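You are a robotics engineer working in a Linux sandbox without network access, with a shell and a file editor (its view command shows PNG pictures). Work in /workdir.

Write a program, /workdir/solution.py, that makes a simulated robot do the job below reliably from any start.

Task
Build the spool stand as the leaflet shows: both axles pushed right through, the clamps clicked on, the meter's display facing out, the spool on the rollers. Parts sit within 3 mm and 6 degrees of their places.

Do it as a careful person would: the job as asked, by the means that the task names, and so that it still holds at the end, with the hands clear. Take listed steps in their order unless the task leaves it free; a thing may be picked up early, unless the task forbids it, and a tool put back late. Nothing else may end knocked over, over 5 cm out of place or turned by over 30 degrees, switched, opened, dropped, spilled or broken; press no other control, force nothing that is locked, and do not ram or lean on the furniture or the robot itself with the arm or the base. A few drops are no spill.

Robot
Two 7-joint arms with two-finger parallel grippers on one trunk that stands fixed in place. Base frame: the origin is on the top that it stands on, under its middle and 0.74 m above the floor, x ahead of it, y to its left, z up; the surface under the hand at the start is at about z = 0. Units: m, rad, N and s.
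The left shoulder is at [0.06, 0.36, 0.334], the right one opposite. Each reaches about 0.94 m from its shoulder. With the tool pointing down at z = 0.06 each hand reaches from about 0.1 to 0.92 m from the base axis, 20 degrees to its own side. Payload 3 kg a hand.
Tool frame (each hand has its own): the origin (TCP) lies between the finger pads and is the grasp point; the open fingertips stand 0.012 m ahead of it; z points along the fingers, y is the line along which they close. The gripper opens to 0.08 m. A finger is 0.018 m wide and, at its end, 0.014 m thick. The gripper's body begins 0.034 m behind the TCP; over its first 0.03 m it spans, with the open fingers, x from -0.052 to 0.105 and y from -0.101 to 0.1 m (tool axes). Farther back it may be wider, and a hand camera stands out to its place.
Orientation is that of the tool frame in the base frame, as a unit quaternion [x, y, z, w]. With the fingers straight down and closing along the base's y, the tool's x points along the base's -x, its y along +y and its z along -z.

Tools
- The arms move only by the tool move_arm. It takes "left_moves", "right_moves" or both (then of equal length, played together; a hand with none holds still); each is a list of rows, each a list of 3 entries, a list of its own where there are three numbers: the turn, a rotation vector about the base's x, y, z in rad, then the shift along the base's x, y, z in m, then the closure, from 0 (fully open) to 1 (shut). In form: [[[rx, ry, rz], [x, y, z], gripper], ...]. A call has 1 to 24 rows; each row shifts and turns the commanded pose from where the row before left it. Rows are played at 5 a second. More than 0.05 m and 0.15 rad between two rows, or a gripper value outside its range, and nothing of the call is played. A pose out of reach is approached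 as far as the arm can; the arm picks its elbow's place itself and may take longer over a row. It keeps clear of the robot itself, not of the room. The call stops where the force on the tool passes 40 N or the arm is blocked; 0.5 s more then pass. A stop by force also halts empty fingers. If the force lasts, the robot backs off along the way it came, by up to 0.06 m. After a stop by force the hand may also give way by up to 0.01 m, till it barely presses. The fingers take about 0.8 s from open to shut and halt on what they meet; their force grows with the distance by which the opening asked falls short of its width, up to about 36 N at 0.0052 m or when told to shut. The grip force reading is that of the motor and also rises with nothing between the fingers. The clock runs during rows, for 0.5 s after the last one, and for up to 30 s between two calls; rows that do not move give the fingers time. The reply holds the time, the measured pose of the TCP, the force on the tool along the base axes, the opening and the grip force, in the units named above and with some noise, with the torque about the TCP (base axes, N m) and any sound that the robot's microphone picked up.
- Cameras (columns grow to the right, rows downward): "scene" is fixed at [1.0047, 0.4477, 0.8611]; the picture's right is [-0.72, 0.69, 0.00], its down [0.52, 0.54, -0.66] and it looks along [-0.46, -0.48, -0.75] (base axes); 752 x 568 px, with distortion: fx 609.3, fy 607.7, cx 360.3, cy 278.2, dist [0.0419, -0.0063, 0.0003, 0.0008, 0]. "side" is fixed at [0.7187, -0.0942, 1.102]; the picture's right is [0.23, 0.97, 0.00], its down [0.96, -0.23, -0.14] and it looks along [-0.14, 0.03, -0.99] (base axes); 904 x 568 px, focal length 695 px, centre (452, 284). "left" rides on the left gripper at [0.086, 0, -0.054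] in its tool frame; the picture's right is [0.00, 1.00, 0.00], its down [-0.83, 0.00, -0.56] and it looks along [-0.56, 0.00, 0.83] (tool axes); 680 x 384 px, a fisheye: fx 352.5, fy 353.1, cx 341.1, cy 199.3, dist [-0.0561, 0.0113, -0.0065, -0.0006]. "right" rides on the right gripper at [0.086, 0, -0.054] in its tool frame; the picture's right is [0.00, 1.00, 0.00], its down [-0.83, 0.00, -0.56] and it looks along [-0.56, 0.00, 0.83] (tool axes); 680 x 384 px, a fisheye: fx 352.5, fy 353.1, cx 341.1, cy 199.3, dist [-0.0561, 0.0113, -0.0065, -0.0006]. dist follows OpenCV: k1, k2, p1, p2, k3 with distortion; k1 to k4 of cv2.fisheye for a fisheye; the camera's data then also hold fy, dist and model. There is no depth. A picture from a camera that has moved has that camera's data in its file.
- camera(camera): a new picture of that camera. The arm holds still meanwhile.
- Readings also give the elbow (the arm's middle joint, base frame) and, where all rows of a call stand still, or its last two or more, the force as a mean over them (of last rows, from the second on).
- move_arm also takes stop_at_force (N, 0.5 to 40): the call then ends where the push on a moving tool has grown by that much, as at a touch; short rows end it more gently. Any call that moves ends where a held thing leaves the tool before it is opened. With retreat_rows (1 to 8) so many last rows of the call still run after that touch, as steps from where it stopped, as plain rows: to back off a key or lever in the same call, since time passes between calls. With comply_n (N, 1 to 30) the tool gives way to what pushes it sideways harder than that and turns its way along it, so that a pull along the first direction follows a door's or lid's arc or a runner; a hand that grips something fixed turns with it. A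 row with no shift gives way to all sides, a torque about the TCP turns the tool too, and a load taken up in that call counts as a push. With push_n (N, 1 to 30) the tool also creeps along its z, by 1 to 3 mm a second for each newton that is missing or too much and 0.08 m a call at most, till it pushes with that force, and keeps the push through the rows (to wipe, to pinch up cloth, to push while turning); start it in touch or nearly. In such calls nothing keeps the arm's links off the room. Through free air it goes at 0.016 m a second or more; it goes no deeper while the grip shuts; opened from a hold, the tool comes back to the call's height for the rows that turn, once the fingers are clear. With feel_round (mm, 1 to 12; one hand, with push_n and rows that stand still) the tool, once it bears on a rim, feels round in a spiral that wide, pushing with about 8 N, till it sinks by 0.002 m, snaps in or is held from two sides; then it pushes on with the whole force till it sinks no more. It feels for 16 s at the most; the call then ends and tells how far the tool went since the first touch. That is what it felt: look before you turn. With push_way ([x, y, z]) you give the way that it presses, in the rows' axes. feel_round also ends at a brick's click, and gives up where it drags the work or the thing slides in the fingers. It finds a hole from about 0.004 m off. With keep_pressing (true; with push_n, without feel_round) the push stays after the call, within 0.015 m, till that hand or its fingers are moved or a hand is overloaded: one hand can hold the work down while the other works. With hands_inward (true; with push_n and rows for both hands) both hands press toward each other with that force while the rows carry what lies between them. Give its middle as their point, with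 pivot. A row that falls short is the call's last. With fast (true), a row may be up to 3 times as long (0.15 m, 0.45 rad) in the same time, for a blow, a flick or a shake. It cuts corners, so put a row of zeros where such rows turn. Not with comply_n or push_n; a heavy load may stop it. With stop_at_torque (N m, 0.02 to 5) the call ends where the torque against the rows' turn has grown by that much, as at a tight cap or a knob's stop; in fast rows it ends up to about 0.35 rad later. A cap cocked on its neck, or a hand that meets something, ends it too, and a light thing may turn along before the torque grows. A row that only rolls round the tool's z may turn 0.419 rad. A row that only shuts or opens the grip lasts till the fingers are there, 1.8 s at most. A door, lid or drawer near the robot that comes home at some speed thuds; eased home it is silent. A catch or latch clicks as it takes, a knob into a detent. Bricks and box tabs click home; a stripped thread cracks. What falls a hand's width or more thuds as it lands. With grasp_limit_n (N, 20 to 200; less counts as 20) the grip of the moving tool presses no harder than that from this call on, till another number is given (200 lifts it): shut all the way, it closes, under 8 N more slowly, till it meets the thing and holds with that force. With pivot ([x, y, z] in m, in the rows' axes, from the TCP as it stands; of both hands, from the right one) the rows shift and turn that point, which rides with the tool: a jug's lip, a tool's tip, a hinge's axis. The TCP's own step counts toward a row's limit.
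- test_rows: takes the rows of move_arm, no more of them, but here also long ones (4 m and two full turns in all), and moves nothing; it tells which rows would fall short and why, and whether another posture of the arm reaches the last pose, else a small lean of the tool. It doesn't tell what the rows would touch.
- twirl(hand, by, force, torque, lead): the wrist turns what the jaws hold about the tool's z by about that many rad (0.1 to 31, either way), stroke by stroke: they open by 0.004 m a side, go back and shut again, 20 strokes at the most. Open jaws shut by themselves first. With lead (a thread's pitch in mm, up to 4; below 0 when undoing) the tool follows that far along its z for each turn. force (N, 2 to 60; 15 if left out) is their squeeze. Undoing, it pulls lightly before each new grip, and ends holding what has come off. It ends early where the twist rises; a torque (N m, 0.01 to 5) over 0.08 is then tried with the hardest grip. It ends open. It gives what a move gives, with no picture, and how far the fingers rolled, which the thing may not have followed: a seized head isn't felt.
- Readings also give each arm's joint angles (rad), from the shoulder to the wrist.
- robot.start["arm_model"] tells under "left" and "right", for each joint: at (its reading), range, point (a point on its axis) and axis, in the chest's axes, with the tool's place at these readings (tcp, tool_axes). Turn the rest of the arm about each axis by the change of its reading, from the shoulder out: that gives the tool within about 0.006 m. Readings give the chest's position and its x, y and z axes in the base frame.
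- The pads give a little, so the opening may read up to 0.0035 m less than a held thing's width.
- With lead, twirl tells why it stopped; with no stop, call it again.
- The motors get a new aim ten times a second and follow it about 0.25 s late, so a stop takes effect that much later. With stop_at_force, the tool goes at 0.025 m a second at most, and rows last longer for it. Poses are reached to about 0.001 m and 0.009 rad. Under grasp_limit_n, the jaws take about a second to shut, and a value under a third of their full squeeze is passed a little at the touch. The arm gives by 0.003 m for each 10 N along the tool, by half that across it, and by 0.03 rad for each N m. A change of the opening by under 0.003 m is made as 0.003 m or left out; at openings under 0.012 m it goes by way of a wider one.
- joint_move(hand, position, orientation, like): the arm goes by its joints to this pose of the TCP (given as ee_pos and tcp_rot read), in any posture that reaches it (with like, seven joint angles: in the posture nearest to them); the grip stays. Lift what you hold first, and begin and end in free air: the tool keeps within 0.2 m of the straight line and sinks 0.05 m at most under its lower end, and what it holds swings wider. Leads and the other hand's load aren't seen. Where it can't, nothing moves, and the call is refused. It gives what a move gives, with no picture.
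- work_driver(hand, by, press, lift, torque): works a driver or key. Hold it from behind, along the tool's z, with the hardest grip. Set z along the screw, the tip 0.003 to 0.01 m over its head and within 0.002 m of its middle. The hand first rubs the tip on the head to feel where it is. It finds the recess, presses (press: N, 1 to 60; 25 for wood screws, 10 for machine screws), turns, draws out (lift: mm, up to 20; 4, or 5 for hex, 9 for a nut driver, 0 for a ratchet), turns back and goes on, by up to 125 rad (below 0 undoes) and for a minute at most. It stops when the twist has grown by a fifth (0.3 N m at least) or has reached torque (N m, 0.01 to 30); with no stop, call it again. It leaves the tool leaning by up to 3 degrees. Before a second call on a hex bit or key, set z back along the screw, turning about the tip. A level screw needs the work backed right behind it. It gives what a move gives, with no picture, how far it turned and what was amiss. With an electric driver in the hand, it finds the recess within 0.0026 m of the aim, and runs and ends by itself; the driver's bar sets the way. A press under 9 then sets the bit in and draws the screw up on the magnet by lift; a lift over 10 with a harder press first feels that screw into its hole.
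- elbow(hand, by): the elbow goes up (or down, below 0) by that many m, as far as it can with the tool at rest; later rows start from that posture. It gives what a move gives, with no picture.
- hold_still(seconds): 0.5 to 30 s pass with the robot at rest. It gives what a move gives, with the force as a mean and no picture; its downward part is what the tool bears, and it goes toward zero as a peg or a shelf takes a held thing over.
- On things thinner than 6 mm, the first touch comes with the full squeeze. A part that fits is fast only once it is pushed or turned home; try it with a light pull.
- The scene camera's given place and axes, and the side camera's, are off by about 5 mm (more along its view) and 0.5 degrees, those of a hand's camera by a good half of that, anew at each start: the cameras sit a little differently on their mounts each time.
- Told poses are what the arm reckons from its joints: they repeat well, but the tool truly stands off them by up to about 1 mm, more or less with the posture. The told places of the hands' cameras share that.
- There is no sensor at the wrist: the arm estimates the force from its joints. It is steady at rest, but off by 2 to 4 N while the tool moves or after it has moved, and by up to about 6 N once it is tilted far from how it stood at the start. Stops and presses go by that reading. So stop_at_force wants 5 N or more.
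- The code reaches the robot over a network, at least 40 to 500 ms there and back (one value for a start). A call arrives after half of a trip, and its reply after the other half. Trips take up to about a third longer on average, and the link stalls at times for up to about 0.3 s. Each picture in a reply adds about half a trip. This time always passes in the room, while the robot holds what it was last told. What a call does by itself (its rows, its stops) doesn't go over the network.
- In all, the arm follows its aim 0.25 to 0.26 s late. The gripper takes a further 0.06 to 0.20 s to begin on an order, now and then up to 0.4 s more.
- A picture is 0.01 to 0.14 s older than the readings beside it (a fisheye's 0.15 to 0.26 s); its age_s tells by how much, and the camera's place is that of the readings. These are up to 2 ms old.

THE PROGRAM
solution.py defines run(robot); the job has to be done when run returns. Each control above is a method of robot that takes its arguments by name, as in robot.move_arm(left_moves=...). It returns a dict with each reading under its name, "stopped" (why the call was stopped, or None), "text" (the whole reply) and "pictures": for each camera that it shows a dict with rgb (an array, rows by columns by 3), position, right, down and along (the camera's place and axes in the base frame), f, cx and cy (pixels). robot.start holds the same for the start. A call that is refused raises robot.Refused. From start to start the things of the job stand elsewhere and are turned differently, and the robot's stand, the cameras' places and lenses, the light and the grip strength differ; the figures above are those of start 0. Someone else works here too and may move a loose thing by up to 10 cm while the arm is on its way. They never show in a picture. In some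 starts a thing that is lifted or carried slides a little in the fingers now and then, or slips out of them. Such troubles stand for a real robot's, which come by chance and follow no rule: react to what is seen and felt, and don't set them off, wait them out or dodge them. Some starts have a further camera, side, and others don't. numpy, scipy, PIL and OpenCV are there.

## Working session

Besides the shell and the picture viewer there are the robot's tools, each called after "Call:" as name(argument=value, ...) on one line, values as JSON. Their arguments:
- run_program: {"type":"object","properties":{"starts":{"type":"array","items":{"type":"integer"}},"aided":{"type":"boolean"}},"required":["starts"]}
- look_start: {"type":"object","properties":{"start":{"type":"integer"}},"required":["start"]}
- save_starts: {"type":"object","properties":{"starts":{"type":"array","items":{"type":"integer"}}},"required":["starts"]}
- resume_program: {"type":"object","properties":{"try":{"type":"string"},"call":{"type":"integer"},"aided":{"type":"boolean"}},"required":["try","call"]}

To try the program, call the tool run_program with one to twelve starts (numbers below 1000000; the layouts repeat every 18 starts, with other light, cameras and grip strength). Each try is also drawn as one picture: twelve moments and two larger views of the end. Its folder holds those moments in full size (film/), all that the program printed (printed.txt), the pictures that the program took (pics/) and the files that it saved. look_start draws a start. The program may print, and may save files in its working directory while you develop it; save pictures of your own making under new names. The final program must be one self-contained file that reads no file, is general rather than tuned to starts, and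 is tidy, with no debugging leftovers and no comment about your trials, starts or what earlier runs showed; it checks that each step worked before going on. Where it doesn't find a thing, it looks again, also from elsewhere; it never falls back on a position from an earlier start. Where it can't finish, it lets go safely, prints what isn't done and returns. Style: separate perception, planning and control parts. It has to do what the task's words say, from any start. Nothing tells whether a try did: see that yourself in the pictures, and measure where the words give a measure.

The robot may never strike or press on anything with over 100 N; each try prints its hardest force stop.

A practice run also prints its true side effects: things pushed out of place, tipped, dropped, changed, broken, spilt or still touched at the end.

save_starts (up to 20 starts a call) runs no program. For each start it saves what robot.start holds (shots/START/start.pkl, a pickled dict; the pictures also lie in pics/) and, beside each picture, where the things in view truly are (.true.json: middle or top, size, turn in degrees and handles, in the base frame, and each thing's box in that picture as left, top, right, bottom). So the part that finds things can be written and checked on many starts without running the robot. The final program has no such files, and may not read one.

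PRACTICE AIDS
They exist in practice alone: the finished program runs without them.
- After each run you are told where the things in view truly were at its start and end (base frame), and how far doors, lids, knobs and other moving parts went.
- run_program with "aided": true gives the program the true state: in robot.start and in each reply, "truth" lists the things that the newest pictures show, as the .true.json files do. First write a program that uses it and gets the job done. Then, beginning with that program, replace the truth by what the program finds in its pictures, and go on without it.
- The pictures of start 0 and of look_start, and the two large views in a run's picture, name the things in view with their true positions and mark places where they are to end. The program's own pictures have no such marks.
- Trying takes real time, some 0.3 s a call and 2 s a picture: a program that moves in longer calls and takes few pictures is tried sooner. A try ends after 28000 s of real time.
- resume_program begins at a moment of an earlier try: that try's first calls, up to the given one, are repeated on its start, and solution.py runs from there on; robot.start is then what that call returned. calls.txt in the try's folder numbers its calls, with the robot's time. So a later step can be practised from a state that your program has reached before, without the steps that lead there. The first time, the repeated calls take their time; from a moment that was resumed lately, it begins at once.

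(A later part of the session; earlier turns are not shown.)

Call:
run_program(starts=[224,226,227,228,229,236])

```text
start 224: the program ran to its end; ended at 2411 s after 1349 calls; force stops 0; side effects: stand bearing2 on the floor; picture: runs/050_start224/film.png
truly, at the start (base frame, m): side cheek middle [0.55, -0.405, 0.027], turned 90.0 degrees; side cheek middle [0.55, -0.343, 0.027], turned 90.0 degrees; red bearing middle [0.589, -0.265, 0.019], turned 0.0 degrees; red bearing middle [0.589, -0.205, 0.019], turned 0.0 degrees; red bearing middle [0.519, -0.265, 0.019], turned 0.0 degrees; red bearing middle [0.519, -0.205, 0.019], turned 0.0 degrees; flanged roller middle [0.429, -0.235, 0.026], turned 0.0 degrees; knobbed axle middle [0.594, 0.222, 0.021], turned 0.0 degrees; flanged roller middle [0.359, -0.235, 0.026], turned 0.0 degrees; knobbed axle middle [0.534, 0.222, 0.021], turned 0.0 degrees; desiccant cartridge middle [0.57, -0.135, 0.022], turned 90.0 degrees; humidity meter middle [0.63, 0.393, 0.024], turned -139.0 degrees; filament guide middle [0.42, -0.135, 0.048], turned 90.0 degrees; sample spool middle [0.41, 0.32, 0.08], turned -139.0 degrees; bearing clamp middle [0.395, -0.405, 0.022], turned 90.0 degrees; bearing clamp middle [0.395, -0.343, 0.022], turned 90.0 degrees
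truly, at the end (base frame, m): side cheek middle [0.5, -0.046, 0.037], turned 90.0 degrees; side cheek middle [0.5, 0.026, 0.037], turned 90.0 degrees; red bearing middle [0.46, -0.046, 0.052], turned -1.0 degrees; red bearing middle [0.928, -0.053, -0.729], turned 44.0 degrees; red bearing middle [0.541, 0.026, 0.052], turned 180.0 degrees; red bearing middle [0.46, 0.026, 0.052], turned 0.0 degrees; flanged roller middle [0.429, -0.235, 0.026], turned 0.0 degrees; knobbed axle middle [0.595, 0.222, 0.021], turned 0.0 degrees; flanged roller middle [0.359, -0.235, 0.026], turned 0.0 degrees; knobbed axle middle [0.535, 0.222, 0.021], turned 0.0 degrees; desiccant cartridge middle [0.5, -0.01, 0.032], turned 90.0 degrees; humidity meter middle [0.63, 0.393, 0.024], turned -139.0 degrees; filament guide middle [0.42, -0.135, 0.048], turned 90.0 degrees; sample spool middle [0.41, 0.32, 0.08], turned -104.0 degrees; bearing clamp middle [0.395, -0.405, 0.022], turned 90.0 degrees; bearing clamp middle [0.395, -0.343, 0.022], turned 90.0 degrees
bearing: the bearing slipped out of the hand
bearing: the bearing is not where it was
bearing: the bearing is not where it was
bearing: no bearing is to be seen
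bearing: no bearing is to be seen
bearing: the bearing is not where it was
bearing: the bearing is not where it was
bearing: no bearing is to be seen
bearing: no bearing is to be seen
bearing: no bearing is to be seen
bearing: no bearing is to be seen
bearing: no bearing is to be seen
bearing: no bearing is to be seen
bearing: no bearing is to be seen
bearing: no bearing is to be seen
bearing: no bearing is to be seen
bearing: no bearing is to be seen
bearing: no bearing is to be seen
bearing: no bearing is to be seen
bearing: no bearing is to be seen
bearing: no bearing is to be seen
bearing: no bearing is to be seen
bearing: no bearing is to be seen
bearing: no bearing is to be seen
bearing: no bearing is to be seen
bearing: no bearing is to be seen
bearing: no bearing is to be seen
bearing: no bearing is to be seen
bearing: no bearing is to be seen
bearing: no bearing is to be seen
bearing: no bearing is to be seen
bearing: no bearing is to be seen
bearing: no bearing is to be seen
bearing: no bearing is to be seen
bearing: no bearing is to be seen
bearing: no bearing is to be seen
bearing: no bearing is to be seen
bearing: no bearing is to be seen
Stopped: the bearing could not be put in. Not done: bearing, roller, roller, axle, axle, clamp, clamp, guide, meter, spool.

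start 226: the program ran to its end; ended at 993 s after 557 calls; force stops 0; side effects: none; picture: runs/050_start226/film.png
truly, at the start (base frame, m): side cheek middle [0.55, -0.405, 0.027], turned 90.0 degrees; side cheek middle [0.55, -0.343, 0.027], turned 90.0 degrees; red bearing middle [0.589, -0.265, 0.019], turned 0.0 degrees; red bearing middle [0.589, -0.205, 0.019], turned 0.0 degrees; red bearing middle [0.519, -0.265, 0.019], turned 0.0 degrees; red bearing middle [0.519, -0.205, 0.019], turned 0.0 degrees; flanged roller middle [0.429, -0.235, 0.026], turned 0.0 degrees; knobbed axle middle [0.594, 0.222, 0.021], turned 0.0 degrees; flanged roller middle [0.359, -0.235, 0.026], turned 0.0 degrees; knobbed axle middle [0.534, 0.222, 0.021], turned 0.0 degrees; desiccant cartridge middle [0.57, -0.135, 0.022], turned 90.0 degrees; humidity meter middle [0.564, 0.455, 0.007], turned 175.0 degrees; filament guide middle [0.42, -0.135, 0.048], turned 90.0 degrees; sample spool middle [0.41, 0.32, 0.08], turned -142.0 degrees; bearing clamp middle [0.395, -0.405, 0.022], turned 90.0 degrees; bearing clamp middle [0.395, -0.343, 0.022], turned 90.0 degrees
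truly, at the end (base frame, m): side cheek middle [0.5, -0.046, 0.036], turned 90.0 degrees; side cheek middle [0.5, 0.026, 0.036], turned 90.0 degrees; red bearing middle [0.541, -0.046, 0.052], turned 0.0 degrees; red bearing middle [0.54, 0.026, 0.052], turned 0.0 degrees; red bearing middle [0.46, -0.046, 0.052], turned 0.0 degrees; red bearing middle [0.459, 0.026, 0.052], turned 0.0 degrees; flanged roller middle [0.459, -0.011, 0.051], turned -180.0 degrees; knobbed axle middle [0.541, -0.006, 0.051], turned -180.0 degrees; flanged roller middle [0.541, -0.01, 0.051], turned 0.0 degrees; knobbed axle middle [0.459, -0.006, 0.051], turned 0.0 degrees; desiccant cartridge middle [0.5, -0.01, 0.032], turned 90.0 degrees; humidity meter middle [0.583, -0.01, 0.034], turned 90.0 degrees; filament guide middle [0.415, -0.01, 0.058], turned 90.0 degrees; sample spool middle [0.5, -0.01, 0.122], turned 0.0 degrees; bearing clamp middle [0.5, -0.046, 0.058], turned 90.0 degrees; bearing clamp middle [0.5, 0.026, 0.058], turned 90.0 degrees
axle: the axle is not where it was
meter: the meter has slid in the hand

start 227: the program ran to its end; ended at 802 s after 498 calls; force stops 0; side effects: none; picture: runs/050_start227/film.png
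truly, at the start (base frame, m): side cheek middle [0.55, -0.505, 0.027], turned 90.0 degrees; side cheek middle [0.55, -0.443, 0.027], turned 90.0 degrees; red bearing middle [0.589, -0.365, 0.019], turned 0.0 degrees; red bearing middle [0.589, -0.305, 0.019], turned 0.0 degrees; red bearing middle [0.519, -0.365, 0.019], turned 0.0 degrees; red bearing middle [0.519, -0.305, 0.019], turned 0.0 degrees; flanged roller middle [0.429, -0.335, 0.026], turned 0.0 degrees; knobbed axle middle [0.594, 0.122, 0.021], turned 0.0 degrees; flanged roller middle [0.359, -0.335, 0.026], turned 0.0 degrees; knobbed axle middle [0.534, 0.122, 0.021], turned 0.0 degrees; desiccant cartridge middle [0.57, -0.235, 0.022], turned 90.0 degrees; humidity meter middle [0.633, 0.249, 0.024], turned -145.0 degrees; filament guide middle [0.42, -0.235, 0.048], turned 90.0 degrees; sample spool middle [0.41, 0.22, 0.08], turned -140.0 degrees; bearing clamp middle [0.395, -0.505, 0.022], turned 90.0 degrees; bearing clamp middle [0.395, -0.443, 0.022], turned 90.0 degrees
truly, at the end (base frame, m): side cheek middle [0.5, -0.146, 0.036], turned 90.0 degrees; side cheek middle [0.5, -0.074, 0.036], turned 90.0 degrees; red bearing middle [0.54, -0.146, 0.052], turned 180.0 degrees; red bearing middle [0.541, -0.074, 0.052], turned -1.0 degrees; red bearing middle [0.459, -0.146, 0.052], turned 0.0 degrees; red bearing middle [0.46, -0.074, 0.052], turned 0.0 degrees; flanged roller middle [0.459, -0.11, 0.051], turned 0.0 degrees; knobbed axle middle [0.541, -0.106, 0.051], turned -180.0 degrees; flanged roller middle [0.541, -0.11, 0.051], turned 180.0 degrees; knobbed axle middle [0.46, -0.105, 0.051], turned 0.0 degrees; desiccant cartridge middle [0.5, -0.11, 0.032], turned 90.0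 degrees; humidity meter middle [0.583, -0.11, 0.034], turned 89.0 degrees; filament guide middle [0.415, -0.11, 0.058], turned 90.0 degrees; sample spool middle [0.5, -0.109, 0.122], turned 0.0 degrees; bearing clamp middle [0.5, -0.146, 0.058], turned 90.0 degrees; bearing clamp middle [0.5, -0.074, 0.058], turned 90.0 degrees

start 228: the program ran to its end; ended at 1057 s after 514 calls; force stops 0; side effects: none; picture: runs/050_start228/film.png
truly, at the start (base frame, m): side cheek middle [0.55, -0.405, 0.027], turned 90.0 degrees; side cheek middle [0.55, -0.343, 0.027], turned 90.0 degrees; red bearing middle [0.589, -0.265, 0.019], turned 0.0 degrees; red bearing middle [0.589, -0.205, 0.019], turned 0.0 degrees; red bearing middle [0.519, -0.265, 0.019], turned 0.0 degrees; red bearing middle [0.519, -0.205, 0.019], turned 0.0 degrees; flanged roller middle [0.429, -0.235, 0.026], turned 0.0 degrees; knobbed axle middle [0.594, 0.222, 0.021], turned 0.0 degrees; flanged roller middle [0.359, -0.235, 0.026], turned 0.0 degrees; knobbed axle middle [0.534, 0.222, 0.021], turned 0.0 degrees; desiccant cartridge middle [0.57, -0.135, 0.022], turned 90.0 degrees; humidity meter middle [0.527, 0.487, 0.016], turned -168.0 degrees; filament guide middle [0.42, -0.135, 0.048], turned 90.0 degrees; sample spool middle [0.41, 0.32, 0.08], turned -149.0 degrees; bearing clamp middle [0.395, -0.405, 0.022], turned 90.0 degrees; bearing clamp middle [0.395, -0.343, 0.022], turned 90.0 degrees
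truly, at the end (base frame, m): side cheek middle [0.5, -0.046, 0.036], turned 90.0 degrees; side cheek middle [0.5, 0.026, 0.036], turned 90.0 degrees; red bearing middle [0.541, -0.046, 0.052], turned 0.0 degrees; red bearing middle [0.54, 0.026, 0.052], turned 1.0 degrees; red bearing middle [0.46, -0.046, 0.052], turned 0.0 degrees; red bearing middle [0.459, 0.026, 0.052], turned 0.0 degrees; flanged roller middle [0.459, -0.01, 0.051], turned 0.0 degrees; knobbed axle middle [0.54, -0.006, 0.051], turned 1.0 degrees; flanged roller middle [0.541, -0.01, 0.051], turned 1.0 degrees; knobbed axle middle [0.459, -0.006, 0.051], turned 0.0 degrees; desiccant cartridge middle [0.5, -0.01, 0.032], turned 90.0 degrees; humidity meter middle [0.583, -0.01, 0.034], turned 90.0 degrees; filament guide middle [0.415, -0.01, 0.058], turned 90.0 degrees; sample spool middle [0.5, -0.009, 0.122], turned 0.0 degrees; bearing clamp middle [0.5, -0.046, 0.058], turned 90.0 degrees; bearing clamp middle [0.5, 0.026, 0.058], turned 90.0 degrees
meter: the meter is not where it was

start 229: the program ran to its end; ended at 811 s after 495 calls; force stops 0; side effects: none; picture: runs/050_start229/film.png
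truly, at the start (base frame, m): side cheek middle [0.55, -0.405, 0.027], turned 90.0 degrees; side cheek middle [0.55, -0.343, 0.027], turned 90.0 degrees; red bearing middle [0.589, -0.265, 0.019], turned 0.0 degrees; red bearing middle [0.589, -0.205, 0.019], turned 0.0 degrees; red bearing middle [0.519, -0.265, 0.019], turned 0.0 degrees; red bearing middle [0.519, -0.205, 0.019], turned 0.0 degrees; flanged roller middle [0.429, -0.235, 0.026], turned 0.0 degrees; knobbed axle middle [0.594, 0.222, 0.021], turned 0.0 degrees; flanged roller middle [0.359, -0.235, 0.026], turned 0.0 degrees; knobbed axle middle [0.534, 0.222, 0.021], turned 0.0 degrees; desiccant cartridge middle [0.57, -0.135, 0.022], turned 90.0 degrees; humidity meter middle [0.604, 0.371, 0.024], turned 31.0 degrees; filament guide middle [0.42, -0.135, 0.048], turned 90.0 degrees; sample spool middle [0.41, 0.32, 0.08], turned -141.0 degrees; bearing clamp middle [0.395, -0.405, 0.022], turned 90.0 degrees; bearing clamp middle [0.395, -0.343, 0.022], turned 90.0 degrees
truly, at the end (base frame, m): side cheek middle [0.5, -0.046, 0.036], turned 90.0 degrees; side cheek middle [0.5, 0.026, 0.036], turned 90.0 degrees; red bearing middle [0.541, -0.046, 0.052], turned 0.0 degrees; red bearing middle [0.541, 0.026, 0.052], turned -1.0 degrees; red bearing middle [0.46, -0.046, 0.052], turned 0.0 degrees; red bearing middle [0.46, 0.026, 0.052], turned 1.0 degrees; flanged roller middle [0.46, -0.01, 0.051], turned 180.0 degrees; knobbed axle middle [0.541, -0.006, 0.051], turned 0.0 degrees; flanged roller middle [0.541, -0.009, 0.051], turned -1.0 degrees; knobbed axle middle [0.46, -0.006, 0.051], turned 1.0 degrees; desiccant cartridge middle [0.5, -0.01, 0.032], turned 90.0 degrees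; humidity meter middle [0.583, -0.01, 0.034], turned 90.0 degrees; filament guide middle [0.415, -0.01, 0.058], turned 90.0 degrees; sample spool middle [0.5, -0.01, 0.122], turned -1.0 degrees; bearing clamp middle [0.5, -0.046, 0.058], turned 90.0 degrees; bearing clamp middle [0.5, 0.026, 0.058], turned 90.0 degrees
cheek: the cheek slipped out of the hand
roller: the roller did not go in
roller: the roller did not go in

start 236: the program ran to its end; ended at 900 s after 434 calls; force stops 0; side effects: none; picture: runs/050_start236/film.png
truly, at the start (base frame, m): side cheek middle [0.55, -0.405, 0.027], turned 90.0 degrees; side cheek middle [0.55, -0.343, 0.027], turned 90.0 degrees; red bearing middle [0.589, -0.265, 0.019], turned 0.0 degrees; red bearing middle [0.589, -0.205, 0.019], turned 0.0 degrees; red bearing middle [0.519, -0.265, 0.019], turned 0.0 degrees; red bearing middle [0.519, -0.205, 0.019], turned 0.0 degrees; flanged roller middle [0.429, -0.235, 0.026], turned 0.0 degrees; knobbed axle middle [0.594, 0.222, 0.021], turned 0.0 degrees; flanged roller middle [0.359, -0.235, 0.026], turned 0.0 degrees; knobbed axle middle [0.534, 0.222, 0.021], turned 0.0 degrees; desiccant cartridge middle [0.57, -0.135, 0.022], turned 90.0 degrees; humidity meter middle [0.602, 0.447, 0.021], turned -90.0 degrees; filament guide middle [0.42, -0.135, 0.048], turned 90.0 degrees; sample spool middle [0.41, 0.32, 0.08], turned -144.0 degrees; bearing clamp middle [0.395, -0.405, 0.022], turned 90.0 degrees; bearing clamp middle [0.395, -0.343, 0.022], turned 90.0 degrees
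truly, at the end (base frame, m): side cheek middle [0.5, -0.046, 0.036], turned 90.0 degrees; side cheek middle [0.5, 0.026, 0.036], turned 90.0 degrees; red bearing middle [0.54, -0.047, 0.052], turned 0.0 degrees; red bearing middle [0.541, 0.026, 0.052], turned 0.0 degrees; red bearing middle [0.459, -0.046, 0.052], turned 0.0 degrees; red bearing middle [0.46, 0.026, 0.052], turned 0.0 degrees; flanged roller middle [0.459, -0.01, 0.051], turned 0.0 degrees; knobbed axle middle [0.54, -0.007, 0.051], turned 0.0 degrees; flanged roller middle [0.541, -0.011, 0.051], turned 0.0 degrees; knobbed axle middle [0.459, -0.006, 0.051], turned -1.0 degrees; desiccant cartridge middle [0.5, -0.01, 0.032], turned 90.0 degrees; humidity meter middle [0.583, -0.01, 0.034], turned 90.0 degrees; filament guide middle [0.415, -0.01, 0.058], turned 90.0 degrees; sample spool middle [0.5, -0.009, 0.122], turned 0.0 degrees; bearing clamp middle [0.5, -0.046, 0.058], turned 90.0 degrees; bearing clamp middle [0.5, 0.026, 0.058], turned 90.0 degrees
```

Call:
run_program(starts=[230,231,232,233,237])

```text
start 230: the program ran to its end; ended at 803 s after 431 calls; force stops 0; side effects: none; picture: runs/051_start230/film.png
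truly, at the start (base frame, m): side cheek middle [0.55, -0.405, 0.027], turned 90.0 degrees; side cheek middle [0.55, -0.343, 0.027], turned 90.0 degrees; red bearing middle [0.589, -0.265, 0.019], turned 0.0 degrees; red bearing middle [0.589, -0.205, 0.019], turned 0.0 degrees; red bearing middle [0.519, -0.265, 0.019], turned 0.0 degrees; red bearing middle [0.519, -0.205, 0.019], turned 0.0 degrees; flanged roller middle [0.429, -0.235, 0.026], turned 0.0 degrees; knobbed axle middle [0.594, 0.222, 0.021], turned 0.0 degrees; flanged roller middle [0.359, -0.235, 0.026], turned 0.0 degrees; knobbed axle middle [0.534, 0.222, 0.021], turned 0.0 degrees; desiccant cartridge middle [0.57, -0.135, 0.022], turned 90.0 degrees; humidity meter middle [0.568, 0.476, 0.016], turned 154.0 degrees; filament guide middle [0.42, -0.135, 0.048], turned 90.0 degrees; sample spool middle [0.41, 0.32, 0.08], turned -149.0 degrees; bearing clamp middle [0.395, -0.405, 0.022], turned 90.0 degrees; bearing clamp middle [0.395, -0.343, 0.022], turned 90.0 degrees
truly, at the end (base frame, m): side cheek middle [0.5, -0.046, 0.036], turned 90.0 degrees; side cheek middle [0.5, 0.026, 0.036], turned 90.0 degrees; red bearing middle [0.541, -0.046, 0.052], turned 0.0 degrees; red bearing middle [0.541, 0.026, 0.052], turned -1.0 degrees; red bearing middle [0.46, -0.046, 0.052], turned -1.0 degrees; red bearing middle [0.46, 0.026, 0.052], turned -1.0 degrees; flanged roller middle [0.46, -0.01, 0.051], turned 0.0 degrees; knobbed axle middle [0.541, -0.006, 0.051], turned -180.0 degrees; flanged roller middle [0.541, -0.01, 0.051], turned 0.0 degrees; knobbed axle middle [0.46, -0.006, 0.051], turned 0.0 degrees; desiccant cartridge middle [0.5, -0.01, 0.032], turned 90.0 degrees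; humidity meter middle [0.583, -0.01, 0.034], turned 90.0 degrees; filament guide middle [0.415, -0.01, 0.058], turned 90.0 degrees; sample spool middle [0.5, -0.01, 0.122], turned 0.0 degrees; bearing clamp middle [0.5, -0.046, 0.058], turned 90.0 degrees; bearing clamp middle [0.5, 0.026, 0.058], turned 90.0 degrees

start 231: the program ran to its end; ended at 899 s after 488 calls; force stops 0; side effects: none; picture: runs/051_start231/film.png
truly, at the start (base frame, m): side cheek middle [0.55, -0.455, 0.027], turned 90.0 degrees; side cheek middle [0.55, -0.393, 0.027], turned 90.0 degrees; red bearing middle [0.589, -0.315, 0.019], turned 0.0 degrees; red bearing middle [0.589, -0.255, 0.019], turned 0.0 degrees; red bearing middle [0.519, -0.315, 0.019], turned 0.0 degrees; red bearing middle [0.519, -0.255, 0.019], turned 0.0 degrees; flanged roller middle [0.429, -0.285, 0.026], turned 0.0 degrees; knobbed axle middle [0.594, 0.172, 0.021], turned 0.0 degrees; flanged roller middle [0.359, -0.285, 0.026], turned 0.0 degrees; knobbed axle middle [0.534, 0.172, 0.021], turned 0.0 degrees; desiccant cartridge middle [0.57, -0.185, 0.022], turned 90.0 degrees; humidity meter middle [0.579, 0.346, 0.024], turned 37.0 degrees; filament guide middle [0.42, -0.185, 0.048], turned 90.0 degrees; sample spool middle [0.41, 0.27, 0.08], turned -142.0 degrees; bearing clamp middle [0.395, -0.455, 0.022], turned 90.0 degrees; bearing clamp middle [0.395, -0.393, 0.022], turned 90.0 degrees
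truly, at the end (base frame, m): side cheek middle [0.5, -0.096, 0.036], turned 90.0 degrees; side cheek middle [0.5, -0.024, 0.036], turned 90.0 degrees; red bearing middle [0.541, -0.096, 0.052], turned 0.0 degrees; red bearing middle [0.541, -0.024, 0.052], turned -1.0 degrees; red bearing middle [0.46, -0.096, 0.052], turned -1.0 degrees; red bearing middle [0.46, -0.024, 0.052], turned 0.0 degrees; flanged roller middle [0.46, -0.06, 0.051], turned -3.0 degrees; knobbed axle middle [0.541, -0.056, 0.051], turned 0.0 degrees; flanged roller middle [0.541, -0.06, 0.051], turned 0.0 degrees; knobbed axle middle [0.46, -0.056, 0.051], turned -1.0 degrees; desiccant cartridge middle [0.5, -0.06, 0.032], turned 90.0 degrees; humidity meter middle [0.583, -0.06, 0.034], turned 90.0 degrees; filament guide middle [0.415, -0.06, 0.058], turned 90.0 degrees; sample spool middle [0.5, -0.059, 0.122], turned 1.0 degrees; bearing clamp middle [0.5, -0.096, 0.058], turned 90.0 degrees; bearing clamp middle [0.5, -0.024, 0.058], turned 90.0 degrees
cartridge: the cartridge is not where it was

start 232: the program ran to its end; ended at 1161 s after 700 calls; force stops 0; side effects: none; picture: runs/051_start232/film.png
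truly, at the start (base frame, m): side cheek middle [0.816, -0.215, 0.027], turned -145.0 degrees; side cheek middle [0.702, -0.207, 0.027], turned 135.0 degrees; red bearing middle [0.675, -0.124, 0.019], turned 45.0 degrees; red bearing middle [0.632, -0.082, 0.019], turned 45.0 degrees; red bearing middle [0.625, -0.174, 0.019], turned 45.0 degrees; red bearing middle [0.583, -0.131, 0.019], turned 45.0 degrees; flanged roller middle [0.54, -0.216, 0.026], turned 45.0 degrees; knobbed axle middle [0.334, 0.224, 0.021], turned 45.0 degrees; flanged roller middle [0.491, -0.266, 0.026], turned 45.0 degrees; knobbed axle middle [0.292, 0.181, 0.021], turned 45.0 degrees; desiccant cartridge middle [0.569, -0.046, 0.022], turned 135.0 degrees; humidity meter middle [0.298, 0.359, 0.007], turned 139.0 degrees; filament guide middle [0.463, -0.152, 0.048], turned 135.0 degrees; sample spool middle [0.134, 0.163, 0.08], turned -89.0 degrees; bearing clamp middle [0.637, -0.36, 0.022], turned 135.0 degrees; bearing clamp middle [0.593, -0.317, 0.022], turned 135.0 degrees
truly, at the end (base frame, m): side cheek middle [0.457, -0.033, 0.036], turned 135.0 degrees; side cheek middle [0.406, 0.019, 0.036], turned 135.0 degrees; red bearing middle [0.485, -0.004, 0.052], turned 44.0 degrees; red bearing middle [0.435, 0.047, 0.052], turned 45.0 degrees; red bearing middle [0.428, -0.061, 0.052], turned 46.0 degrees; red bearing middle [0.378, -0.01, 0.052], turned -136.0 degrees; flanged roller middle [0.403, -0.036, 0.051], turned 44.0 degrees; knobbed axle middle [0.457, 0.024, 0.051], turned -134.0 degrees; flanged roller middle [0.46, 0.022, 0.051], turned 45.0 degrees; knobbed axle middle [0.4, -0.033, 0.051], turned 45.0 degrees; desiccant cartridge middle [0.431,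 -0.007, 0.032], turned 135.0 degrees; humidity meter middle [0.49, 0.052, 0.034], turned 135.0 degrees; filament guide middle [0.371, -0.067, 0.058], turned 135.0 degrees; sample spool middle [0.432, -0.007, 0.122], turned 45.0 degrees; bearing clamp middle [0.457, -0.033, 0.058], turned 135.0 degrees; bearing clamp middle [0.406, 0.019, 0.058], turned 135.0 degrees
bearing: the bearing did not go in
bearing: the bearing did not go in
bearing: the bearing did not go in
bearing: the bearing did not go in
meter: the meter is not where it was
meter: the meter has slid in the hand

start 233: the program ran to its end; ended at 917 s after 512 calls; force stops 0; side effects: none; picture: runs/051_start233/film.png
truly, at the start (base frame, m): side cheek middle [0.55, -0.405, 0.027], turned 90.0 degrees; side cheek middle [0.55, -0.343, 0.027], turned 90.0 degrees; red bearing middle [0.589, -0.265, 0.019], turned 0.0 degrees; red bearing middle [0.589, -0.205, 0.019], turned 0.0 degrees; red bearing middle [0.519, -0.265, 0.019], turned 0.0 degrees; red bearing middle [0.519, -0.205, 0.019], turned 0.0 degrees; flanged roller middle [0.429, -0.235, 0.026], turned 0.0 degrees; knobbed axle middle [0.595, 0.221, 0.021], turned 0.0 degrees; flanged roller middle [0.359, -0.235, 0.026], turned 0.0 degrees; knobbed axle middle [0.535, 0.221, 0.021], turned 0.0 degrees; desiccant cartridge middle [0.57, -0.135, 0.022], turned 90.0 degrees; humidity meter middle [0.525, 0.488, 0.016], turned -99.0 degrees; filament guide middle [0.42, -0.135, 0.048], turned 90.0 degrees; sample spool middle [0.41, 0.32, 0.08], turned -149.0 degrees; bearing clamp middle [0.395, -0.405, 0.022], turned 90.0 degrees; bearing clamp middle [0.395, -0.343, 0.022], turned 90.0 degrees
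truly, at the end (base frame, m): side cheek middle [0.5, -0.046, 0.036], turned 90.0 degrees; side cheek middle [0.5, 0.026, 0.036], turned 90.0 degrees; red bearing middle [0.54, -0.046, 0.052], turned -1.0 degrees; red bearing middle [0.54, 0.026, 0.052], turned 0.0 degrees; red bearing middle [0.459, -0.046, 0.052], turned 0.0 degrees; red bearing middle [0.459, 0.026, 0.052], turned 0.0 degrees; flanged roller middle [0.459, -0.01, 0.051], turned 0.0 degrees; knobbed axle middle [0.54, -0.006, 0.051], turned -178.0 degrees; flanged roller middle [0.54, -0.01, 0.051], turned 0.0 degrees; knobbed axle middle [0.459, -0.006, 0.051], turned 0.0 degrees; desiccant cartridge middle [0.5, -0.01, 0.032], turned 90.0 degrees; humidity meter middle [0.583, -0.01, 0.034], turned 90.0 degrees; filament guide middle [0.415, -0.01, 0.058], turned 91.0 degrees; sample spool middle [0.5, -0.01, 0.122], turned 0.0 degrees; bearing clamp middle [0.5, -0.046, 0.058], turned 90.0 degrees; bearing clamp middle [0.5, 0.026, 0.058], turned 90.0 degrees
meter: the meter slipped out of the hand

start 237: the program ran to its end; ended at 1093 s after 529 calls; force stops 0; side effects: none; picture: runs/051_start237/film.png
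truly, at the start (base frame, m): side cheek middle [0.55, -0.405, 0.027], turned 90.0 degrees; side cheek middle [0.55, -0.343, 0.027], turned 90.0 degrees; red bearing middle [0.589, -0.265, 0.019], turned 0.0 degrees; red bearing middle [0.589, -0.205, 0.019], turned 0.0 degrees; red bearing middle [0.519, -0.265, 0.019], turned 0.0 degrees; red bearing middle [0.519, -0.205, 0.019], turned 0.0 degrees; flanged roller middle [0.429, -0.235, 0.026], turned 0.0 degrees; knobbed axle middle [0.594, 0.222, 0.021], turned 0.0 degrees; flanged roller middle [0.359, -0.235, 0.026], turned 0.0 degrees; knobbed axle middle [0.534, 0.222, 0.021], turned 0.0 degrees; desiccant cartridge middle [0.57, -0.135, 0.022], turned 90.0 degrees; humidity meter middle [0.612, 0.458, 0.007], turned -136.0 degrees; filament guide middle [0.42, -0.135, 0.048], turned 90.0 degrees; sample spool middle [0.41, 0.32, 0.08], turned -134.0 degrees; bearing clamp middle [0.395, -0.405, 0.022], turned 90.0 degrees; bearing clamp middle [0.395, -0.343, 0.022], turned 90.0 degrees
truly, at the end (base frame, m): side cheek middle [0.5, -0.046, 0.036], turned 90.0 degrees; side cheek middle [0.5, 0.026, 0.036], turned 90.0 degrees; red bearing middle [0.54, -0.046, 0.052], turned 0.0 degrees; red bearing middle [0.541, 0.026, 0.052], turned -1.0 degrees; red bearing middle [0.459, -0.046, 0.052], turned 0.0 degrees; red bearing middle [0.46, 0.026, 0.052], turned 0.0 degrees; flanged roller middle [0.459, -0.01, 0.051], turned 0.0 degrees; knobbed axle middle [0.541, -0.006, 0.051], turned -178.0 degrees; flanged roller middle [0.541, -0.009, 0.051], turned -179.0 degrees; knobbed axle middle [0.46, -0.006, 0.051], turned 0.0 degrees; desiccant cartridge middle [0.5, -0.01, 0.032], turned 90.0 degrees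; humidity meter middle [0.583, -0.01, 0.034], turned 90.0 degrees; filament guide middle [0.415, -0.01, 0.058], turned 90.0 degrees; sample spool middle [0.5, -0.009, 0.122], turned 0.0 degrees; bearing clamp middle [0.5, -0.046, 0.058], turned 90.0 degrees; bearing clamp middle [0.5, 0.026, 0.058], turned 90.0 degrees
```

View /workdir/runs/050_start224/film.png

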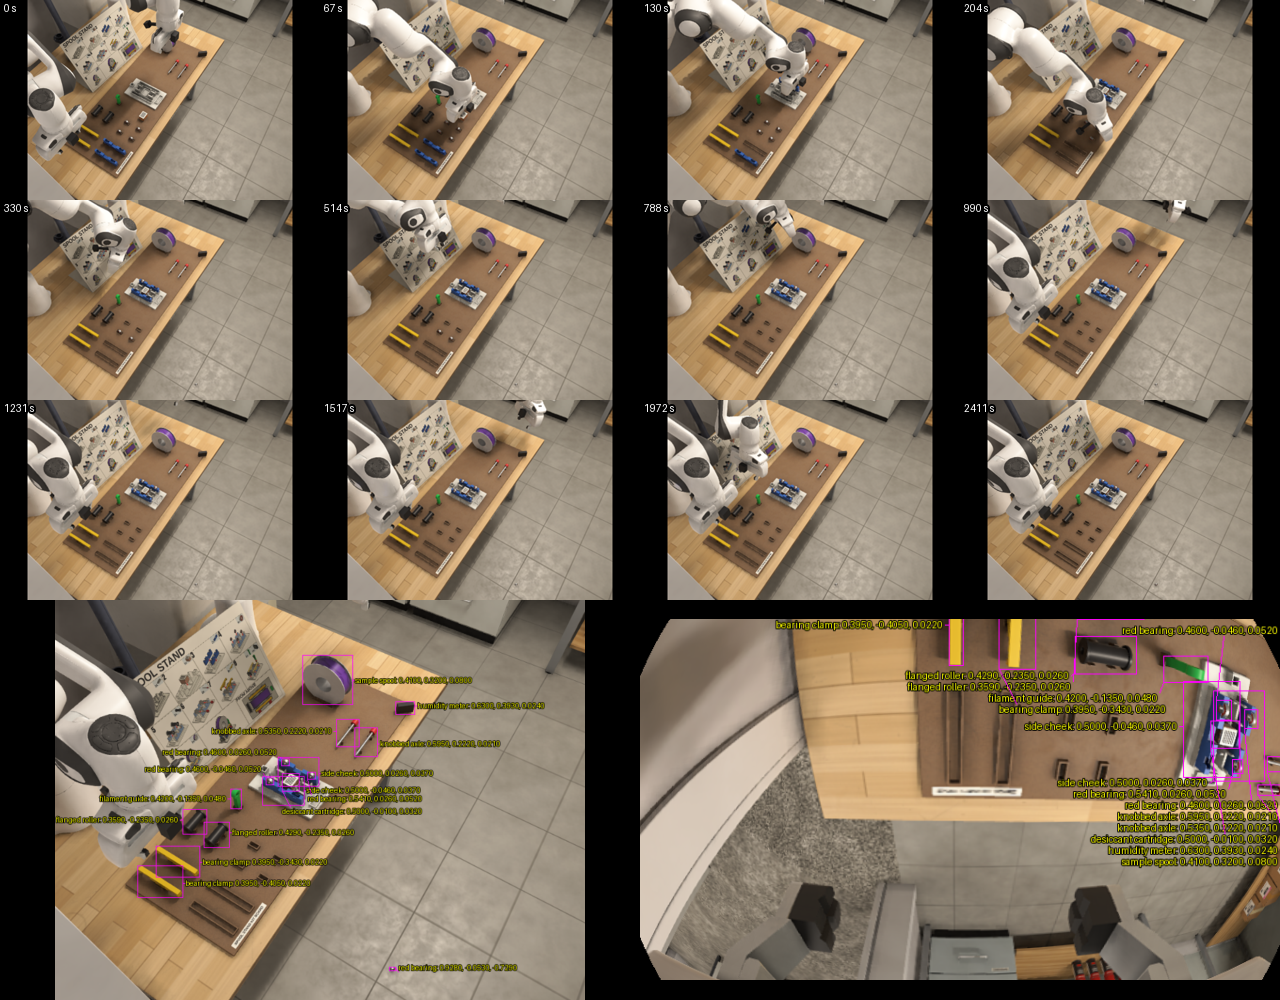

